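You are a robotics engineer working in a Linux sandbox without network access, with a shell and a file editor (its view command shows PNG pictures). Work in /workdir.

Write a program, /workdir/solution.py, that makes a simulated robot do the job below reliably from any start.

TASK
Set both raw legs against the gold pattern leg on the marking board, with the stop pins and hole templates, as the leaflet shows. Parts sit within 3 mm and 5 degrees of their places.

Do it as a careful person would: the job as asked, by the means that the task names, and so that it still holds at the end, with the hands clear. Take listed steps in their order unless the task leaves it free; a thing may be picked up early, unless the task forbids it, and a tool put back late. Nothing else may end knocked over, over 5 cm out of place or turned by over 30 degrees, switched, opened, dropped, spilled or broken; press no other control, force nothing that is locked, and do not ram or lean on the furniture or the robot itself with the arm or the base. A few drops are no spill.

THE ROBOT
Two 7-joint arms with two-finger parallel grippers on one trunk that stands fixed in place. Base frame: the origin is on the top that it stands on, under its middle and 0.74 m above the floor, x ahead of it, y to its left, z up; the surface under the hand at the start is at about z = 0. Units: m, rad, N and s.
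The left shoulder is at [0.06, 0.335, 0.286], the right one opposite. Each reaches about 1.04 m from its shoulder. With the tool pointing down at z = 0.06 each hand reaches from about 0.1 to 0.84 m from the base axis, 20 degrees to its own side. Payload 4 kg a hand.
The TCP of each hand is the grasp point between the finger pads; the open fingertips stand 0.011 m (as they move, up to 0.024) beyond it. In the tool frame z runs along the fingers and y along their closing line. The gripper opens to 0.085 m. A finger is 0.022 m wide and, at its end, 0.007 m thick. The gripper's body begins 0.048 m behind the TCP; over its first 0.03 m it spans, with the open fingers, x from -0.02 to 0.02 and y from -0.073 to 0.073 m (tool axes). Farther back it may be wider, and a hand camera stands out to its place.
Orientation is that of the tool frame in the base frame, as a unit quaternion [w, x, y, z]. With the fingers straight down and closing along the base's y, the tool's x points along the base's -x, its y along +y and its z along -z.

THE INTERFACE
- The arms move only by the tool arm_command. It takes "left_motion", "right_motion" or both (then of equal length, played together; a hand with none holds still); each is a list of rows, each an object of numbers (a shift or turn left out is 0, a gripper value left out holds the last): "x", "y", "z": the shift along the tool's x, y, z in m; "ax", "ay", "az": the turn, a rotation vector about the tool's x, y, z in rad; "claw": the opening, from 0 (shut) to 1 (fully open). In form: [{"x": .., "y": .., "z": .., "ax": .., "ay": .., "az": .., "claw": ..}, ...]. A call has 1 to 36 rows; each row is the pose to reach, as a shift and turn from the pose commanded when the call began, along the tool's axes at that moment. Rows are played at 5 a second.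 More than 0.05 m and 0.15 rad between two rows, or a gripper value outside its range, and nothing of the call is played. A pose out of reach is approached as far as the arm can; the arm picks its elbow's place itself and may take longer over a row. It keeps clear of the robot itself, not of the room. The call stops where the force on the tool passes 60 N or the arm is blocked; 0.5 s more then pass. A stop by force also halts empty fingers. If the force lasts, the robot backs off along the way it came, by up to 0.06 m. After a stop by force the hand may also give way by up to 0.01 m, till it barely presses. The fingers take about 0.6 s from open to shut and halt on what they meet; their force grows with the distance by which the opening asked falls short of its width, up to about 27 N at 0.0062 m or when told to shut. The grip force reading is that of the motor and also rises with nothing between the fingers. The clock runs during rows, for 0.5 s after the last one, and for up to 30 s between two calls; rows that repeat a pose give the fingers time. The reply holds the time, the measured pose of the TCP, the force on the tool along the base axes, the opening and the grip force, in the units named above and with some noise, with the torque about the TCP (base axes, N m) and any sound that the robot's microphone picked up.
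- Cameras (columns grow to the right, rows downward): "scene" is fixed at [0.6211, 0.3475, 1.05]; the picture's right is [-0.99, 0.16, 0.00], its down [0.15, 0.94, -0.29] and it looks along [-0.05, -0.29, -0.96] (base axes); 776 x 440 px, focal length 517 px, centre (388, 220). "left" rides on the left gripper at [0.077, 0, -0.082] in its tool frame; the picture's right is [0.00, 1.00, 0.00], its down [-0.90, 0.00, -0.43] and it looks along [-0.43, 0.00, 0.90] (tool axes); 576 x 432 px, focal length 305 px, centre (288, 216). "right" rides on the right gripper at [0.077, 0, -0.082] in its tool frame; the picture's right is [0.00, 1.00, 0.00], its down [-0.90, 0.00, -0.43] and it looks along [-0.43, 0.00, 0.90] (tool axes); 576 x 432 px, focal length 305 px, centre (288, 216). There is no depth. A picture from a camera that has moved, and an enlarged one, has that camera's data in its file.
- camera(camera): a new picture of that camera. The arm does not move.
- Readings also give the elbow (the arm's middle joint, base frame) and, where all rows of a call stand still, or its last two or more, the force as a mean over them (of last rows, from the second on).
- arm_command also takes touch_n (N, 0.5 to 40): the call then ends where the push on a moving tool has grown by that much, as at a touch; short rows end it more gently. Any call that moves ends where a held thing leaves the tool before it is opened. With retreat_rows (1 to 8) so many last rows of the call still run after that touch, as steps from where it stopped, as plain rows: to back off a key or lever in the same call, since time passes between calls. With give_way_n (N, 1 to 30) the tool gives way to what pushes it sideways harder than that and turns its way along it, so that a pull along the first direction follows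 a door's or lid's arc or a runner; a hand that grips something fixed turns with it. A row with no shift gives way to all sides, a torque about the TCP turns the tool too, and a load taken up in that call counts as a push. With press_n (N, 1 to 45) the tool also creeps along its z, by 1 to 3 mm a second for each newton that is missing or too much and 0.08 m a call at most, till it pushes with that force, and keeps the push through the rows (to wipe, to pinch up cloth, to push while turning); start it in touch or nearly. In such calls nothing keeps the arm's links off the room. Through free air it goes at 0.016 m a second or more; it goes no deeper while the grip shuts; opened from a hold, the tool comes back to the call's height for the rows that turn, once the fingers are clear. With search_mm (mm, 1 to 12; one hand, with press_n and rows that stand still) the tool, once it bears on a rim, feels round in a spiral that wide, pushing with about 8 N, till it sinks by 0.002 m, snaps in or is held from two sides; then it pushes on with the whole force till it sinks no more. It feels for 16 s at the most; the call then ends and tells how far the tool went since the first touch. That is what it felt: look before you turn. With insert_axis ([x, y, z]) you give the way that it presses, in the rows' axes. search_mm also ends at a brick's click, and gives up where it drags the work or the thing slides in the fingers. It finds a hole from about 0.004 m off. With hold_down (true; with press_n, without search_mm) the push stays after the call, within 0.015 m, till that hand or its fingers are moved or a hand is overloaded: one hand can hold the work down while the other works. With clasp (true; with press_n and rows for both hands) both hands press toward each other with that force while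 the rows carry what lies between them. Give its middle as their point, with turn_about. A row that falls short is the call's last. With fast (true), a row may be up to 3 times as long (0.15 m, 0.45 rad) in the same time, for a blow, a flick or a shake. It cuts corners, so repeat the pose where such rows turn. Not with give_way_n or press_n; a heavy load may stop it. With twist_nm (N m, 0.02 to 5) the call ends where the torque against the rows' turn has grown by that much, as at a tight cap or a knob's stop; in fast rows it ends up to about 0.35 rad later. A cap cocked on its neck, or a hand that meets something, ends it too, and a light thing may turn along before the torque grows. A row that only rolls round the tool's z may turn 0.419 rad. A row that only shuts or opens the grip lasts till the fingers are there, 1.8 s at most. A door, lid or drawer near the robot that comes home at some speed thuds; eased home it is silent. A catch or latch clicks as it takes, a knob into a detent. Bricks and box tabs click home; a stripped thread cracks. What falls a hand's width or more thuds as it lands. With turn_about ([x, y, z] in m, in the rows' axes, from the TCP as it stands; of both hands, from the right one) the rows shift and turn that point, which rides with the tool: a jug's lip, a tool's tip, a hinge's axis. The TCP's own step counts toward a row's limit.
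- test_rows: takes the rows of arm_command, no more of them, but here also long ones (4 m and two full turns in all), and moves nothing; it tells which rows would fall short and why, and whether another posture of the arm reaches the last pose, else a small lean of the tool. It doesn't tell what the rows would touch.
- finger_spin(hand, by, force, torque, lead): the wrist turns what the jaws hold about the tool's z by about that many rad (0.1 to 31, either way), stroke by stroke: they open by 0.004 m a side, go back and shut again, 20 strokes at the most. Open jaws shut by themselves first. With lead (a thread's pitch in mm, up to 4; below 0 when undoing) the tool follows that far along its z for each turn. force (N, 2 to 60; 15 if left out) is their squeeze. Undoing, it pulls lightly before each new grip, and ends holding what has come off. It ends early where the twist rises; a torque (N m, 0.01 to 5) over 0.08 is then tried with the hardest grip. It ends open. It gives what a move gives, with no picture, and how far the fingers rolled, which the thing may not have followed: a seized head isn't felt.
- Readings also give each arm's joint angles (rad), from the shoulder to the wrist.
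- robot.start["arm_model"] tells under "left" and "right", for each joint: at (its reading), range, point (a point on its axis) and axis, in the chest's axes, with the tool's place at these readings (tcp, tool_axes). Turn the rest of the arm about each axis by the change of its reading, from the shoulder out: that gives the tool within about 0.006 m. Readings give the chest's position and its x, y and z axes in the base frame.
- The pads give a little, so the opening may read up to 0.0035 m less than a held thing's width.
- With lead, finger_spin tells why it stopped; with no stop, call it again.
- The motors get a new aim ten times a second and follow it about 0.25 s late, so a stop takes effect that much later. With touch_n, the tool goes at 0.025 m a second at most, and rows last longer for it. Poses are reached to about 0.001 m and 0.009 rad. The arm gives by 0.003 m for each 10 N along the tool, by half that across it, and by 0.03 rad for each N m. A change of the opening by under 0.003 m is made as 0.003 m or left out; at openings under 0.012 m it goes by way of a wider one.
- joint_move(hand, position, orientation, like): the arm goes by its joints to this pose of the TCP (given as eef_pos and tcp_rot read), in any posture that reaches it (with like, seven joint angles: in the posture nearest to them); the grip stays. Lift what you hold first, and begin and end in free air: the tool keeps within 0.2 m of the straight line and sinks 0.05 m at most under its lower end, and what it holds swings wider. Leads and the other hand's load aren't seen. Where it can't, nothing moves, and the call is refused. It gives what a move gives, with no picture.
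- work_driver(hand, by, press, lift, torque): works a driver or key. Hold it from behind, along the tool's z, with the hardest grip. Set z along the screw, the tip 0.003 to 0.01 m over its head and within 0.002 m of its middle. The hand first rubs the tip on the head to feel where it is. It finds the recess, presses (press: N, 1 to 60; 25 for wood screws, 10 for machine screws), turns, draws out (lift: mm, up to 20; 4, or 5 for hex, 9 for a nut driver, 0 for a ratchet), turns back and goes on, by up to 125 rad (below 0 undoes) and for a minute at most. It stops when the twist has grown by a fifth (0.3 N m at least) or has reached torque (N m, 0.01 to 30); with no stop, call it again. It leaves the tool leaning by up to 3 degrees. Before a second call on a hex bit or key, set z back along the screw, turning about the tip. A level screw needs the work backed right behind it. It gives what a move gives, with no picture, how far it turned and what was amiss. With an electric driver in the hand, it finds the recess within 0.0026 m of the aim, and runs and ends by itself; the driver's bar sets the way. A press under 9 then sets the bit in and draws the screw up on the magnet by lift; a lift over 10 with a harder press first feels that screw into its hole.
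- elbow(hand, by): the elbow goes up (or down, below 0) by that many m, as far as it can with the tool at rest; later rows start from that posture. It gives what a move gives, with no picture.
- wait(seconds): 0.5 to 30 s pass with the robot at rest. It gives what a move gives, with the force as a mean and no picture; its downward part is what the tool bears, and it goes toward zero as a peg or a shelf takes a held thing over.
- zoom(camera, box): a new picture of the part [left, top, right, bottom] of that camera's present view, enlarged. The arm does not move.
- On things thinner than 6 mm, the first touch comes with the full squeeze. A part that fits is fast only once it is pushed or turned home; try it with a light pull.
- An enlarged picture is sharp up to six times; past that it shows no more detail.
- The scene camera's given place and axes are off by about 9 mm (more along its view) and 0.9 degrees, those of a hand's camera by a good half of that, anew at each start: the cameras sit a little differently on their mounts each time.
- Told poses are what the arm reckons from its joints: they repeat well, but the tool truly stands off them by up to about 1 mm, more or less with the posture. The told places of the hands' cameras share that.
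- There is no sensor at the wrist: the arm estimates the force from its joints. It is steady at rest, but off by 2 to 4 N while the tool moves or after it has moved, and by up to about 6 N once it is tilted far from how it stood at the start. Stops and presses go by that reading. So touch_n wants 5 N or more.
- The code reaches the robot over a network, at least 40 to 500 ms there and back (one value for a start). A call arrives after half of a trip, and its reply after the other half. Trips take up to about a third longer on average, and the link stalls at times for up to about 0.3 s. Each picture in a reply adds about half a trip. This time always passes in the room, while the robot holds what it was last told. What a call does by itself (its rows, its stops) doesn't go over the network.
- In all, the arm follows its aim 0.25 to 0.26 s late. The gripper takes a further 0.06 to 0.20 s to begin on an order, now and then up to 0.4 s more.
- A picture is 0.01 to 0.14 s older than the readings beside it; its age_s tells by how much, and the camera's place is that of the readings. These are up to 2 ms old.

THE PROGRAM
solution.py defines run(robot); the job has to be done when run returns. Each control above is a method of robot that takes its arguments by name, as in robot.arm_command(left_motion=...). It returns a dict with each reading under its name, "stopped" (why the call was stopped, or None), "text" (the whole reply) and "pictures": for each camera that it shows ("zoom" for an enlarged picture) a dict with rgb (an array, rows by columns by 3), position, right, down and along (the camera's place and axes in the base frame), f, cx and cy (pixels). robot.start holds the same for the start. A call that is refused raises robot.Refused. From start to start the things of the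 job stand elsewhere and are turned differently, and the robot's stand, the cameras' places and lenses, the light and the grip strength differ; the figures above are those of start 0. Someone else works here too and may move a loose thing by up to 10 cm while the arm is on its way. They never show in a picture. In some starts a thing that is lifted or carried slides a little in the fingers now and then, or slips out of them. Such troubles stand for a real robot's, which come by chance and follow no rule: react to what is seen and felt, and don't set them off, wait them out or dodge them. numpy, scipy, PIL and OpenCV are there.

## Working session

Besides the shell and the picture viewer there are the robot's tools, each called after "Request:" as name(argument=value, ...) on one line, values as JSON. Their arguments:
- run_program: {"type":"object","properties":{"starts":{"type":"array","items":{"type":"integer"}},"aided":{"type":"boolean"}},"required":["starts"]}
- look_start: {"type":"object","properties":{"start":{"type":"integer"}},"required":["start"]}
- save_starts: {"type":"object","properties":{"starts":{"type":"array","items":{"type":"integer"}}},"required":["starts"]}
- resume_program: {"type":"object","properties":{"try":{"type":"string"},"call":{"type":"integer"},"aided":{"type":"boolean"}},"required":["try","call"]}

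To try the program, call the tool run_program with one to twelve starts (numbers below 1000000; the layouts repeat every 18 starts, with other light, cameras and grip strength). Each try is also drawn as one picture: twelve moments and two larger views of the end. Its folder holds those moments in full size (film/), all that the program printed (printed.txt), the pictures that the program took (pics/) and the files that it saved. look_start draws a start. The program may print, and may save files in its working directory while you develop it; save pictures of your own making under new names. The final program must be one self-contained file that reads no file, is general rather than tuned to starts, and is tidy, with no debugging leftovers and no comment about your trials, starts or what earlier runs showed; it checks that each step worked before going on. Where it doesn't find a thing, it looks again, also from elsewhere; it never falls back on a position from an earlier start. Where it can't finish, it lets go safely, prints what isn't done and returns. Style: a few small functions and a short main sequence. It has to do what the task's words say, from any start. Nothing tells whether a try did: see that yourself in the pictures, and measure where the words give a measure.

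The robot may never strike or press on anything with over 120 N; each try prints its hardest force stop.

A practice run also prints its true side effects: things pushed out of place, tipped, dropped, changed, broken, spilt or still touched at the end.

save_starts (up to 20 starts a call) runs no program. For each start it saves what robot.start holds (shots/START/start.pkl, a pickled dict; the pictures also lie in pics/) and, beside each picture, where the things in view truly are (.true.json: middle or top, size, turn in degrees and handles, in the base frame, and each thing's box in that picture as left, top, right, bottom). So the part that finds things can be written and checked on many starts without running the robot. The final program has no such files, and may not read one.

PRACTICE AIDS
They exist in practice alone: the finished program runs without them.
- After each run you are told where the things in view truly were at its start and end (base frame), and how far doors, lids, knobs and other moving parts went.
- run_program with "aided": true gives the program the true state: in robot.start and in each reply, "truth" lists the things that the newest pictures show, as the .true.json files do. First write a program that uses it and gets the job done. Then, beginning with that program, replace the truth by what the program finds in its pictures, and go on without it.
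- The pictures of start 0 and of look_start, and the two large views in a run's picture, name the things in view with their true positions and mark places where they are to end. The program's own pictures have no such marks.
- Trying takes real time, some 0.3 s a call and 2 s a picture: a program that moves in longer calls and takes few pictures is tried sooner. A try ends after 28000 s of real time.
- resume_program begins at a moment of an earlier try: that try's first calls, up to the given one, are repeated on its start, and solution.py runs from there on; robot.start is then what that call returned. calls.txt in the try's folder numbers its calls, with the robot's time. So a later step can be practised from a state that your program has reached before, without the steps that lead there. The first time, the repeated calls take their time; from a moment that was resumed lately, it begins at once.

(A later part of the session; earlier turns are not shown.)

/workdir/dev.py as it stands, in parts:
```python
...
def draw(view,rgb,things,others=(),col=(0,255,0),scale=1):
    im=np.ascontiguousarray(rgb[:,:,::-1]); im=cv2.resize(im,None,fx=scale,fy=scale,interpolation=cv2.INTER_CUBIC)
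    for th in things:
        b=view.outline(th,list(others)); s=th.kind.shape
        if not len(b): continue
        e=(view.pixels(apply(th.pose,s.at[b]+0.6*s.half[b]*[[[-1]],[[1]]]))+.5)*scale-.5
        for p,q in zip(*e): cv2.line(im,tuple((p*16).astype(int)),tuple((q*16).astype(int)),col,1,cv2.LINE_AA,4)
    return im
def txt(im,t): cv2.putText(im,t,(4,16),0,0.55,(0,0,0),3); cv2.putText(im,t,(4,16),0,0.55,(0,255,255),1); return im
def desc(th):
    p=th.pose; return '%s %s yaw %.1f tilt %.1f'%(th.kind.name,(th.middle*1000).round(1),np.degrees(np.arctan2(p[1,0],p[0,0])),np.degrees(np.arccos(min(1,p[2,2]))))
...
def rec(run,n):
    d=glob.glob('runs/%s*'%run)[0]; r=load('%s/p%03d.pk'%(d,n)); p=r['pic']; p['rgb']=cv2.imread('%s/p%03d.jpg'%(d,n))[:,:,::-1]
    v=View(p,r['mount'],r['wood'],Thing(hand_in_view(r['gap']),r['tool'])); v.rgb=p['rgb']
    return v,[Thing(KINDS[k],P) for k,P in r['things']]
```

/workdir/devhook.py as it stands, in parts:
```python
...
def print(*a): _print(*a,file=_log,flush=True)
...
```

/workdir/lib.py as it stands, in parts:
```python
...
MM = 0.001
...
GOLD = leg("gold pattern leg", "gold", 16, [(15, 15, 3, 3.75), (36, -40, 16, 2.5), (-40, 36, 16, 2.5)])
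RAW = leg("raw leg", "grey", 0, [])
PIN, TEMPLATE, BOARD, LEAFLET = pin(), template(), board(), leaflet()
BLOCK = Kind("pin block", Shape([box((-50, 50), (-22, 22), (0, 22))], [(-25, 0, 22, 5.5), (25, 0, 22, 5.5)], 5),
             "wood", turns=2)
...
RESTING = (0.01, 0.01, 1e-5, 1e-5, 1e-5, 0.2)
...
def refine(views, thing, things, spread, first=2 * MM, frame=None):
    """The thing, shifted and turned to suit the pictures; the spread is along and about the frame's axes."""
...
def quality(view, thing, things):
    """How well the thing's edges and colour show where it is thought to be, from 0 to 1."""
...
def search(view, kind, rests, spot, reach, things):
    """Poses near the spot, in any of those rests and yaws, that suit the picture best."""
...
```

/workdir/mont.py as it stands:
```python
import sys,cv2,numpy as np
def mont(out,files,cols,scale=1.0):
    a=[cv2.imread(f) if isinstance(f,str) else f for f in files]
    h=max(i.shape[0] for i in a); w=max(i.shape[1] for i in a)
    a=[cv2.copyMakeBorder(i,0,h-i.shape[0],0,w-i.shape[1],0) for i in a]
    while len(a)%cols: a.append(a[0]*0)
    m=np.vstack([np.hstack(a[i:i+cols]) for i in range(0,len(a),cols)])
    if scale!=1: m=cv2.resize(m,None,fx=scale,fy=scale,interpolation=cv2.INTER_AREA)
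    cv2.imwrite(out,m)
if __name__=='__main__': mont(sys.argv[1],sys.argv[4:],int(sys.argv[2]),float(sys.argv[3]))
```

Request:
run_program(starts=[5,6,9,11,15,16])

```text
start 5: the program ran to its end; ended at 155 s after 74 calls; force stops 0; side effects: none; picture: runs/012_start5/film.png
truly, at the start (base frame, m): gold pattern leg middle [0.278, -0.124, 0.089], turned -22.0 degrees; raw leg middle [0.76, 0.017, 0.089], turned -83.0 degrees; stop pin middle [0.468, 0.156, 0.028], turned -106.0 degrees; hole template middle [0.118, -0.045, 0.011], turned -76.0 degrees; raw leg middle [0.887, -0.171, 0.089], turned -132.0 degrees; stop pin middle [0.331, 0.189, 0.028], turned 89.0 degrees; hole template middle [0.146, 0.072, 0.011], turned 147.0 degrees; leaflet middle [0.563, -0.319, 0.133], turned -176.0 degrees; pin block middle [0.27, 0.02, 0.011], turned -180.0 degrees
truly, at the end (base frame, m): gold pattern leg middle [0.278, -0.124, 0.089], turned -22.0 degrees; raw leg middle [0.76, 0.017, 0.089], turned -83.0 degrees; stop pin middle [0.468, 0.156, 0.028], turned -106.0 degrees; hole template middle [0.118, -0.045, 0.011], turned -76.0 degrees; raw leg middle [0.887, -0.171, 0.089], turned -132.0 degrees; stop pin middle [0.331, 0.189, 0.028], turned 89.0 degrees; hole template middle [0.146, 0.072, 0.011], turned 147.0 degrees; pin block middle [0.27, 0.02, 0.011], turned -180.0 degrees; leaflet middle [0.563, -0.319, 0.133], turned -176.0 degrees

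start 6: the program ran to its end; ended at 36 s after 12 calls; force stops 0; side effects: none; picture: runs/012_start6/film.png
truly, at the start (base frame, m): gold pattern leg middle [0.432, -0.35, 0.089], turned -18.0 degrees; raw leg middle [0.177, 0.06, 0.089], turned 14.0 degrees; stop pin middle [0.245, -0.439, 0.028], turned 159.0 degrees; hole template middle [0.191, -0.445, 0.011], turned 170.0 degrees; raw leg middle [0.391, 0.143, 0.089], turned 38.0 degrees; stop pin middle [0.324, -0.441, 0.036], turned -97.0 degrees; hole template middle [0.374, -0.56, 0.011], turned 110.0 degrees; leaflet middle [0.608, -0.146, 0.133], turned -90.0 degrees; pin block middle [0.327, -0.416, 0.011], turned -97.0 degrees
truly, at the end (base frame, m): gold pattern leg middle [0.432, -0.35, 0.089], turned -18.0 degrees; raw leg middle [0.177, 0.06, 0.089], turned 14.0 degrees; stop pin middle [0.245, -0.439, 0.028], turned 159.0 degrees; hole template middle [0.191, -0.445, 0.011], turned 170.0 degrees; raw leg middle [0.391, 0.143, 0.089], turned 38.0 degrees; stop pin middle [0.324, -0.441, 0.036], turned -97.0 degrees; hole template middle [0.374, -0.56, 0.011], turned 110.0 degrees; leaflet middle [0.608, -0.146, 0.133], turned -90.0 degrees
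EXC Trouble('there is no free way')

start 9: the program ran to its end; ended at 213 s after 86 calls; force stops 0; side effects: none; picture: runs/012_start9/film.png
truly, at the start (base frame, m): gold pattern leg middle [0.445, -0.246, 0.089], turned 171.0 degrees; raw leg middle [0.303, 0.221, 0.089], turned -94.0 degrees; stop pin middle [0.166, -0.187, 0.028], turned -57.0 degrees; hole template middle [0.286, -0.358, 0.011], turned -62.0 degrees; raw leg middle [0.498, 0.332, 0.089], turned -64.0 degrees; stop pin middle [0.278, -0.314, 0.008], turned -11.0 degrees; hole template middle [0.486, -0.363, 0.011], turned 28.0 degrees; leaflet middle [0.652, 0.006, 0.133], turned -86.0 degrees; pin block middle [0.308, -0.227, 0.011], turned -98.0 degrees
truly, at the end (base frame, m): gold pattern leg middle [0.505, -0.275, 0.089], turned 160.0 degrees; raw leg middle [0.303, 0.221, 0.089], turned -94.0 degrees; stop pin middle [0.166, -0.187, 0.028], turned -57.0 degrees; hole template middle [0.286, -0.358, 0.011], turned -62.0 degrees; raw leg middle [0.498, 0.332, 0.089], turned -64.0 degrees; stop pin middle [0.278, -0.314, 0.008], turned -11.0 degrees; hole template middle [0.486, -0.363, 0.011], turned 28.0 degrees; pin block middle [0.308, -0.227, 0.011], turned -98.0 degrees; leaflet middle [0.652, 0.006, 0.133], turned -86.0 degrees

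start 11: the program ran to its end; ended at 38 s after 12 calls; force stops 0; side effects: none; picture: runs/012_start11/film.png
truly, at the start (base frame, m): gold pattern leg middle [0.414, -0.449, 0.089], turned 141.0 degrees; raw leg middle [0.295, -0.035, 0.089], turned -95.0 degrees; stop pin middle [0.291, -0.437, 0.028], turned 93.0 degrees; hole template middle [0.053, -0.487, 0.011], turned 114.0 degrees; raw leg middle [0.303, 0.248, 0.089], turned 94.0 degrees; stop pin middle [0.144, -0.362, 0.028], turned 101.0 degrees; hole template middle [0.434, -0.567, 0.011], turned 81.0 degrees; leaflet middle [0.548, -0.131, 0.133], turned -91.0 degrees; pin block middle [0.23, -0.48, 0.011], turned -90.0 degrees
truly, at the end (base frame, m): gold pattern leg middle [0.414, -0.449, 0.089], turned 141.0 degrees; raw leg middle [0.295, -0.035, 0.089], turned -95.0 degrees; stop pin middle [0.291, -0.437, 0.028], turned 93.0 degrees; hole template middle [0.053, -0.487, 0.011], turned 114.0 degrees; raw leg middle [0.303, 0.248, 0.089], turned 94.0 degrees; stop pin middle [0.144, -0.362, 0.028], turned 101.0 degrees; hole template middle [0.434, -0.567, 0.011], turned 81.0 degrees; leaflet middle [0.548, -0.131, 0.133], turned -91.0 degrees
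EXC Trouble('there is no free way')

start 15: the program ran to its end; ended at 41 s after 12 calls; force stops 0; side effects: none; picture: runs/012_start15/film.png
truly, at the start (base frame, m): gold pattern leg middle [0.397, -0.445, 0.089], turned 100.0 degrees; raw leg middle [0.341, 0.022, 0.089], turned 78.0 degrees; stop pin middle [0.192, -0.306, 0.008], turned 175.0 degrees; hole template middle [0.466, -0.537, 0.011], turned 124.0 degrees; raw leg middle [0.419, 0.194, 0.089], turned 72.0 degrees; stop pin middle [0.243, -0.436, 0.028], turned -98.0 degrees; hole template middle [0.467, -0.641, 0.011], turned -112.0 degrees; leaflet middle [0.596, -0.242, 0.133], turned -90.0 degrees; pin block middle [0.163, -0.394, 0.011], turned -92.0 degrees
truly, at the end (base frame, m): gold pattern leg middle [0.397, -0.445, 0.089], turned 100.0 degrees; raw leg middle [0.341, 0.022, 0.089], turned 78.0 degrees; stop pin middle [0.192, -0.306, 0.008], turned 175.0 degrees; hole template middle [0.466, -0.537, 0.011], turned 124.0 degrees; raw leg middle [0.419, 0.194, 0.089], turned 72.0 degrees; stop pin middle [0.243, -0.436, 0.028], turned -98.0 degrees; hole template middle [0.467, -0.641, 0.011], turned -112.0 degrees; leaflet middle [0.596, -0.242, 0.133], turned -90.0 degrees
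EXC Trouble('there is no free way')

start 16: the program ran to its end; ended at 275 s after 113 calls; force stops 0; side effects: none; picture: runs/012_start16/film.png
truly, at the start (base frame, m): gold pattern leg middle [0.446, -0.352, 0.089], turned 157.0 degrees; raw leg middle [0.344, 0.11, 0.089], turned -106.0 degrees; stop pin middle [0.342, -0.318, 0.028], turned -93.0 degrees; hole template middle [0.416, -0.493, 0.011], turned 44.0 degrees; raw leg middle [0.307, 0.303, 0.089], turned 127.0 degrees; stop pin middle [0.222, -0.233, 0.008], turned -77.0 degrees; hole template middle [0.315, -0.569, 0.011], turned 153.0 degrees; leaflet middle [0.653, -0.087, 0.133], turned -91.0 degrees; pin block middle [0.161, -0.242, 0.011], turned -79.0 degrees
truly, at the end (base frame, m): gold pattern leg middle [0.446, -0.352, 0.089], turned 157.0 degrees; raw leg middle [0.344, 0.11, 0.089], turned -106.0 degrees; stop pin middle [0.342, -0.318, 0.028], turned -93.0 degrees; hole template middle [0.416, -0.493, 0.011], turned 44.0 degrees; raw leg middle [0.307, 0.303, 0.089], turned 127.0 degrees; stop pin middle [0.222, -0.233, 0.008], turned -77.0 degrees; hole template middle [0.315, -0.569, 0.011], turned 153.0 degrees; pin block middle [0.161, -0.242, 0.011], turned -79.0 degrees; leaflet middle [0.653, -0.087, 0.133], turned -91.0 degrees
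```

```bash
cd /workdir && for s in 6 11; do grep -v '^ *File\|^   \|^Trace' runs/012_start$s/log.txt | cut -c1-150; done; for s in 5 9 16; do echo == $s; grep -v 'travel [lr]' runs/012_start$s/log.txt | sed 's/\[0\.[0-9 .]*\]$//' | cut -c1-140 | grep -v "no ('0.[012]"; done; grep travel runs/012_start9/log.txt | cut -c1-100
```

```text
  travel left [402. 126. 348.] tilt 0 err 0.8mm 6.8mrad elbow 14 t 25.2 cpu 0.2
  identify marking board [ 308. -148.   13.] p1/2 OK ('0.76', 'marking board [ 295.8 -143.8   20.7] yaw 0.1 tilt 0.4') [0.76 0.76 0.49 0.48 0.48 0.46]
  travel right [  60. -530.  456.] tilt 0 err 0.5mm 4.5mrad elbow 13 t 33.2 cpu 0.3
  travel left [394. -62. 361.] tilt 0 err 1.0mm 7.3mrad elbow 5 t 35.7 cpu 0.2
  travel trouble left there is no free way [ 176. -188.  361.] [394. -62. 360.] None
<run_path>.Trouble: there is no free way

  travel left [402. 126. 348.] tilt 0 err 0.7mm 2.9mrad elbow 14 t 25.5 cpu 0.2
  identify marking board [ 280. -233.   13.] p1/2 OK ('0.79', 'marking board [ 287.4 -233.1   21.5] yaw -0.1 tilt 0.4') [0.79 0.79 0.53 0.51 0.51 0.51
  travel right [  60. -530.  456.] tilt 0 err 0.7mm 6.3mrad elbow 10 t 33.7 cpu 0.3
  travel left [ 385. -151.  361.] tilt 0 err 0.3mm 4.5mrad elbow 2 t 37.2 cpu 0.3
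  travel trouble left there is no free way [ 159. -233.  361.] [ 385. -150.  361.] None
<run_path>.Trouble: there is no free way

== 5
  identify marking board [505. -35.  13.] p1/2 OK ('0.76', 'marking board [508.5 -44.1   7.7] yaw -89.5 tilt 0.5') 
calib left [-0.4  0.1 -5.5] [-5.5 -6.1 -2.4] marking board [506.1 -45.2  13. ] yaw -89.5 tilt 0.0 wood [4.71 0.19 0.29]
calib right [-3.8 -5.1 -2.9] [-4.   9.4  8.1] marking board [506.8 -44.6  13. ] yaw -89.9 tilt 0.0 wood [4.41 0.19 0.27]
  identify leaflet [ 573. -350.   15.] p11/12 OK ('0.93', 'leaflet [ 564.8 -316.8  132.5] yaw -85.4 tilt 0.0') 
  identify raw leg [ 900. -166.   15.] p11/14 OK ('0.61', 'raw leg [ 885.3 -170.6   89. ] yaw -132.3 tilt 0.0') 
  identify raw leg [751.  21.  15.] p11/15 OK ('0.48', 'raw leg [759.9  16.5  89. ] yaw -83.5 tilt 0.0') 
  identify stop pin [737.  35.  15.] p11/18 no ('0.33', 'stop pin [758.7  42.5   8. ] yaw -174.8 tilt 90.0') 
  identify stop pin [782.  38.  15.] p11/19 no ('0.31', 'stop pin [760.6  42.6   8. ] yaw 2.8 tilt 90.0') 
  identify stop pin [ 875. -214.   15.] p11/20 no ('0.30', 'stop pin [ 858.6 -194.8    8. ] yaw 154.1 tilt 90.0') 
  identify gold pattern leg [ 273. -128.   15.] p24/25 OK ('0.59', 'gold pattern leg [ 279.6 -121.8   89. ] yaw -21.5 tilt 0.0') 
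  identify pin block [276.  24.  11.] p24/27 OK ('0.61', 'pin block [270.9  20.7  11. ] yaw 0.3 tilt 0.0') 
  identify hole template [131. -43.  11.] p24/28 OK ('0.71', 'hole template [120.9 -43.5  11. ] yaw -75.5 tilt 0.0') 
  identify hole template [146.  65.  11.] p24/29 OK ('0.70', 'hole template [148.9  72.6  11. ] yaw 147.2 tilt 0.0') 
  identify stop pin [467. 155.  15.] p24/32 OK ('0.50', 'stop pin [467.3 155.7  28. ] yaw 27.5 tilt 0.0') 
  identify stop pin [335. 194.  15.] p24/33 OK ('0.53', 'stop pin [331.1 187.4  28. ] yaw 20.9 tilt 0.0') 
calib right [-2.6 -3.8 -5.9] [-0.7  6.8 12.3] marking board [506.2 -45.   13. ] yaw -90.2 tilt 0.0 wood [4.41 0.19 0.27]
calib left [ 0.6  0.3 -8.3] [-5.  -8.6  2.3] marking board [505.3 -45.1  13. ] yaw -89.8 tilt 0.0 wood [4.71 0.19 0.29]
FOUND marking board [505.3 -45.1  13. ] yaw -89.8 tilt 0.0
FOUND wall [ 514.6 -714.1  750. ] yaw -89.5 tilt 0.0
FOUND leaflet [ 564.8 -316.8  132.5] yaw -85.4 tilt 0.0
FOUND raw leg [ 885.3 -170.6   89. ] yaw -132.3 tilt 0.0
FOUND raw leg [759.9  16.5  89. ] yaw -83.5 tilt 0.0
FOUND gold pattern leg [ 279.6 -121.8   89. ] yaw -21.5 tilt 0.0
FOUND pin block [270.9  20.7  11. ] yaw 0.3 tilt 0.0
FOUND hole template [120.9 -43.5  11. ] yaw -75.5 tilt 0.0
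FOUND hole template [148.9  72.6  11. ] yaw 147.2 tilt 0.0
FOUND stop pin [467.3 155.7  28. ] yaw 27.5 tilt 0.0
FOUND stop pin [331.1 187.4  28. ] yaw 20.9 tilt 0.0
== 9
  identify marking board [365.   7.  13.] p1/2 OK ('0.78', 'marking board [348.1   7.    8.1] yaw -0.2 tilt 0.4') 
calib left [-0.4  5.1 -3.9] [ 0.2 -3.3 -0.9] marking board [345.2   4.1  13. ] yaw -0.2 tilt 0.0 wood [4.33 0.23 0.25]
calib right [-0.1  2.1  0.9] [-5.2 -1.5  0.4] marking board [344.7   6.9  13. ] yaw -0.0 tilt 0.0 wood [4.57 0.12 0.21]
  identify leaflet [650.  51.  15.] p11/12 OK ('0.95', 'leaflet [651.6   7.2 132.5] yaw 3.8 tilt 0.0') 
  identify gold pattern leg [ 449. -235.   15.] p11/13 OK ('0.56', 'gold pattern leg [ 444.7 -241.5   89. ] yaw 172.6 tilt 0.0') 
  identify raw leg [ 570. -113.   15.] p11/16 no ('0.49', 'raw leg [609.4 -83.   48. ] yaw 3.8 tilt 90.0') 
  identify raw leg [561.  27.  15.] p11/17 no ('0.45', 'raw leg [599.9  57.8  89. ] yaw -86.2 tilt 0.0') 
  identify pin block [ 308. -263.   11.] p11/20 no ('0.35', 'pin block [ 307.1 -242.3   11. ] yaw 84.7 tilt 0.0') 
  identify hole template [ 479. -348.   11.] p11/21 OK ('0.71', 'hole template [ 485.6 -357.5   11. ] yaw 27.7 tilt 0.0') 
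  identify stop pin [ 491. -192.   15.] p11/23 no ('0.30', 'stop pin [ 492.8 -215.4    8. ] yaw -80.2 tilt 90.0') 
  identify stop pin [ 284. -309.   15.] p11/24 OK ('0.67', 'stop pin [ 278.1 -322.     8. ] yaw -95.9 tilt 90.0') 
  identify stop pin [ 449. -189.   15.] p11/27 no ('0.33', 'stop pin [ 471.  -199.7    8. ] yaw 156.5 tilt 90.0') 
  identify stop pin [ 440. -186.   15.] p11/28 no ('0.35', 'stop pin [ 432.6 -193.8    8. ] yaw -5.2 tilt 90.0') 
  identify raw leg [ 560. -115.   15.] p29/30 no ('0.49', 'raw leg [ 611.9 -112.2   89. ] yaw -86.3 tilt 0.0') 
  identify pin block [ 311. -243.   11.] p29/33 OK ('0.71', 'pin block [ 308.2 -226.7   11. ] yaw 81.9 tilt 0.0') 
  identify hole template [ 295. -351.   11.] p29/34 OK ('0.68', 'hole template [ 286.5 -355.9   11. ] yaw 118.4 tilt 0.0') 
  identify stop pin [ 169. -183.   15.] p29/37 OK ('0.56', 'stop pin [ 168.4 -186.8   28. ] yaw -2.7 tilt 0.0') 
  identify raw leg [299. 224.  15.] p38/39 OK ('0.79', 'raw leg [302.9 220.5  89. ] yaw -94.5 tilt 0.0') 
  identify raw leg [495. 327.  15.] p38/40 OK ('0.63', 'raw leg [497.4 330.1  89. ] yaw -63.6 tilt 0.0') 
calib right [-0.   2.3 -2. ] [-4.2 -2.2  1.1] marking board [344.8   6.2  13. ] yaw -0.1 tilt 0.0 wood [4.57 0.12 0.21]
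calib left [-1.1  4.9 -5.5] [-0.3 -1.8 -5.2] marking board [345.   4.  13.] yaw 0.1 tilt 0.0 wood [4.33 0.23 0.25]
FOUND marking board [345.   4.  13.] yaw 0.1 tilt 0.0
FOUND wall [1018.1    4.4  750. ] yaw -0.2 tilt 0.0
FOUND leaflet [651.6   7.2 132.5] yaw 3.8 tilt 0.0
FOUND gold pattern leg [ 444.7 -241.5   89. ] yaw 172.6 tilt 0.0
FOUND hole template [ 485.6 -357.5   11. ] yaw 27.7 tilt 0.0
FOUND stop pin [ 278.1 -322.     8. ] yaw -95.9 tilt 90.0
FOUND pin block [ 308.2 -226.7   11. ] yaw 81.9 tilt 0.0
FOUND hole template [ 286.5 -355.9   11. ] yaw 118.4 tilt 0.0
FOUND stop pin [ 168.4 -186.8   28. ] yaw -2.7 tilt 0.0
FOUND raw leg [302.9 220.5  89. ] yaw -94.5 tilt 0.0
FOUND raw leg [497.4 330.1  89. ] yaw -63.6 tilt 0.0
== 16
  identify marking board [350. -78.  13.] p1/2 OK ('0.77', 'marking board [350.4 -91.4   1.9] yaw -0.3 tilt 0.5') 
calib left [ 2.3  0.7 -8.7] [-13.6 -11.9  -7.8] marking board [346.1 -95.3  13. ] yaw -0.0 tilt 0.0 wood [4.62 0.15 0.2 ]
calib right [-2.1  3.8  2.4] [1.3 0.4 1.6] marking board [346.2 -97.   13. ] yaw -0.3 tilt 0.0 wood [4.92 0.19 0.24]
  identify leaflet [651. -76.  15.] p11/12 no ('0.41', 'leaflet [677.7 -51.9 132.5] yaw -89.8 tilt 0.0') 
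  identify gold pattern leg [ 451. -349.   15.] p11/13 OK ('0.59', 'gold pattern leg [ 446.  -351.3   89. ] yaw 156.3 tilt 0.0') 
  identify raw leg [ 376. -171.   15.] p11/14 no ('0.44', 'raw leg [ 377.6 -136.7   48. ] yaw -90.1 tilt 90.0') 
  identify hole template [ 417. -498.   11.] p11/17 OK ('0.72', 'hole template [ 416.6 -489.4   11. ] yaw 43.6 tilt 0.0') 
  identify stop pin [ 339. -324.   15.] p11/19 OK ('0.62', 'stop pin [ 343.4 -316.8   28. ] yaw 12.0 tilt 0.0') 
  identify stop pin [ 501. -318.   15.] p11/23 no ('0.36', 'stop pin [ 502.3 -340.4    8. ] yaw -81.1 tilt 90.0') 
  identify stop pin [ 471. -303.   15.] p11/25 no ('0.38', 'stop pin [ 480.6 -318.7    8. ] yaw -17.5 tilt 90.0') 
  identify hole template [ 310. -581.   11.] p26/34 OK ('0.82', 'hole template [ 315.3 -569.1   11. ] yaw 152.7 tilt 0.0') 
  identify stop pin [ 232. -239.   15.] p26/35 OK ('0.50', 'stop pin [ 224.4 -236.     8. ] yaw -155.2 tilt 90.0') 
  identify raw leg [312. 307.  15.] p36/38 OK ('0.56', 'raw leg [308.5 302.6  89. ] yaw 126.9 tilt 0.0') 
  identify raw leg [340. 111.  15.] p36/39 OK ('0.79', 'raw leg [345.3 111.1  89. ] yaw -105.7 tilt 0.0') 
  identify pin block [ 162. -264.   11.] p42/47 OK ('0.68', 'pin block [ 162.5 -244.8   11. ] yaw 101.0 tilt 0.0') 
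  identify leaflet [ 651. -120.   15.] p52/53 OK ('0.95', 'leaflet [653.1 -88.5 132.5] yaw -1.2 tilt 0.0') 
calib right [-3.5  4.5 -0.5] [ 3.5  4.  -3. ] marking board [345.3 -96.8  13. ] yaw -0.0 tilt 0.0 wood [4.92 0.19 0.24]
calib left [ -1.2   4.7 -10.5] [ -6.6  -5.8 -10.1] marking board [345.3 -95.6  13. ] yaw 0.1 tilt 0.0 wood [4.62 0.15 0.2 ]
FOUND marking board [345.3 -95.6  13. ] yaw 0.1 tilt 0.0
FOUND wall [1020.5  -94.5  750. ] yaw -0.3 tilt 0.0
FOUND gold pattern leg [ 446.  -351.3   89. ] yaw 156.3 tilt 0.0
FOUND hole template [ 416.6 -489.4   11. ] yaw 43.6 tilt 0.0
FOUND stop pin [ 343.4 -316.8   28. ] yaw 12.0 tilt 0.0
FOUND hole template [ 315.3 -569.1   11. ] yaw 152.7 tilt 0.0
FOUND stop pin [ 224.4 -236.     8. ] yaw -155.2 tilt 90.0
FOUND raw leg [308.5 302.6  89. ] yaw 126.9 tilt 0.0
FOUND raw leg [345.3 111.1  89. ] yaw -105.7 tilt 0.0
FOUND pin block [ 162.5 -244.8   11. ] yaw 101.0 tilt 0.0
FOUND leaflet [653.1 -88.5 132.5] yaw -1.2 tilt 0.0
  travel left [402. 126. 348.] tilt 0 err 0.2mm 8.3mrad elbow 6 t 23.3 cpu 0.2
  travel right [  60. -530.  456.] tilt 0 err 0.4mm 5.3mrad elbow 12 t 34.2 cpu 0.3
  travel left [412. 118. 361.] tilt 0 err 0.6mm 4.5mrad elbow 3 t 35.7 cpu 0.1
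  travel left [228. -37. 361.] tilt 0 err 0.2mm 5.2mrad elbow 9 t 47.5 cpu 0.5
  travel left [ 60. 530. 456.] tilt 0 err 0.6mm 4.7mrad elbow 9 t 62.3 cpu 0.4
  travel right [225.  48. 361.] tilt 0 err 0.3mm 5.2mrad elbow 10 t 76.5 cpu 0.5
  travel right [ 409. -107.  361.] tilt 0 err 0.3mm 2.0mrad elbow 5 t 88.7 cpu 0.4
  travel right [439.  27. 320.] tilt 30 err 0.7mm 2.2mrad elbow 16 t 92.1 cpu 0.1
  travel right [ 315. -242.  320.] tilt 30 err 1.3mm 6.4mrad elbow 6 t 119.3 cpu 0.1
  travel right [  60. -530.  456.] tilt 0 err 0.4mm 5.3mrad elbow 10 t 140.9 cpu 0.5
  travel left [315. 255. 320.] tilt 30 err 2.3mm 5.3mrad elbow 302 t 146.6 cpu 0.5
  travel left [ 60. 530. 456.] tilt 0 err 0.2mm 6.3mrad elbow 27 t 156.9 cpu 0.6
  travel right [345.   7.  91.] tilt 0 err 0.9mm 4.5mrad elbow 174 t 168.1 cpu 0.9
  travel right [344.   7.  91.] tilt 0 err 0.6mm 4.4mrad elbow 17 t 177.0 cpu 0.1
  travel right [  60. -530.  456.] tilt 0 err 0.2mm 6.3mrad elbow 10 t 193.3 cpu 1.0
  travel left [344.   6.  91.] tilt 0 err 1.6mm 7.4mrad elbow 103 t 203.2 cpu 0.8
  travel left [345.   6.  91.] tilt 0 err 0.7mm 2.4mrad elbow 306 t 212.2 cpu 0.1
```

```bash
cd /workdir && cat > t3.py <<'E'
from dev import *
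out=[]
for run,n,kind,spot in [('012_start9',24,PIN,(284,-309,15)),('012_start16',35,PIN,(232,-239,15)),('012_start9',34,TEMPLATE,(295,-351,11)),('012_start5',15,RAW,(751,21,15)),('012_start5',32,PIN,(467,155,15)),('012_start5',25,GOLD,(273,-128,15)),('012_start16',12,LEAFLET,(651,-76,15)),('012_start16',25,PIN,(471,-303,15)),('012_start9',20,BLOCK,(308,-263,11))]:
    v,th=rec(run,n); reach=0.012+kind.shape.radius/3
    c,step=search(v,kind,kind.rests,np.array(spot)*MM,reach,th)
    r=[refine([v],x,th,RESTING,step) for x in c]; q=[quality(v,x,th) for x in r]
    b=r[int(np.argmax(q))]; print(desc(b),np.array(q))
    out.append(txt(draw(v,v.rgb,[b],th),'%.2f'%max(q)))
mont('v/a.png',out,3)
E
python3 t3.py
```

```text
stop pin [ 278.1 -322.     8. ] yaw -95.9 tilt 90.0 [0.67  0.605 0.    0.555 0.    0.   ]
stop pin [ 224.3 -236.     8. ] yaw -152.8 tilt 90.0 [0.525 0.496 0.525 0.489 0.334 0.494]
hole template [ 286.7 -355.7   11. ] yaw 118.3 tilt 0.0 [0.52  0.569 0.52  0.569 0.481 0.489]
raw leg [760.   16.3  89. ] yaw -83.6 tilt 0.0 [0.483 0.479 0.484 0.483 0.369 0.37 ]
stop pin [467.2 155.9  28. ] yaw 23.0 tilt 0.0 [0.503 0.516 0.505 0.5   0.5   0.449]
gold pattern leg [ 279.3 -121.6   89. ] yaw -21.6 tilt 0.0 [0.527 0.52  0.527 0.525 0.345 0.342]
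leaflet [674.8 -46.7 132.5] yaw -86.2 tilt 0.0 [0.    0.    0.    0.    0.203 0.   ]
stop pin [ 480.5 -318.7    8. ] yaw -16.4 tilt 90.0 [0.317 0.388 0.372 0.214 0.326 0.157]
pin block [ 307.2 -242.3   11. ] yaw 84.6 tilt 0.0 [0.365 0.332 0.272 0.    0.196 0.166]
```

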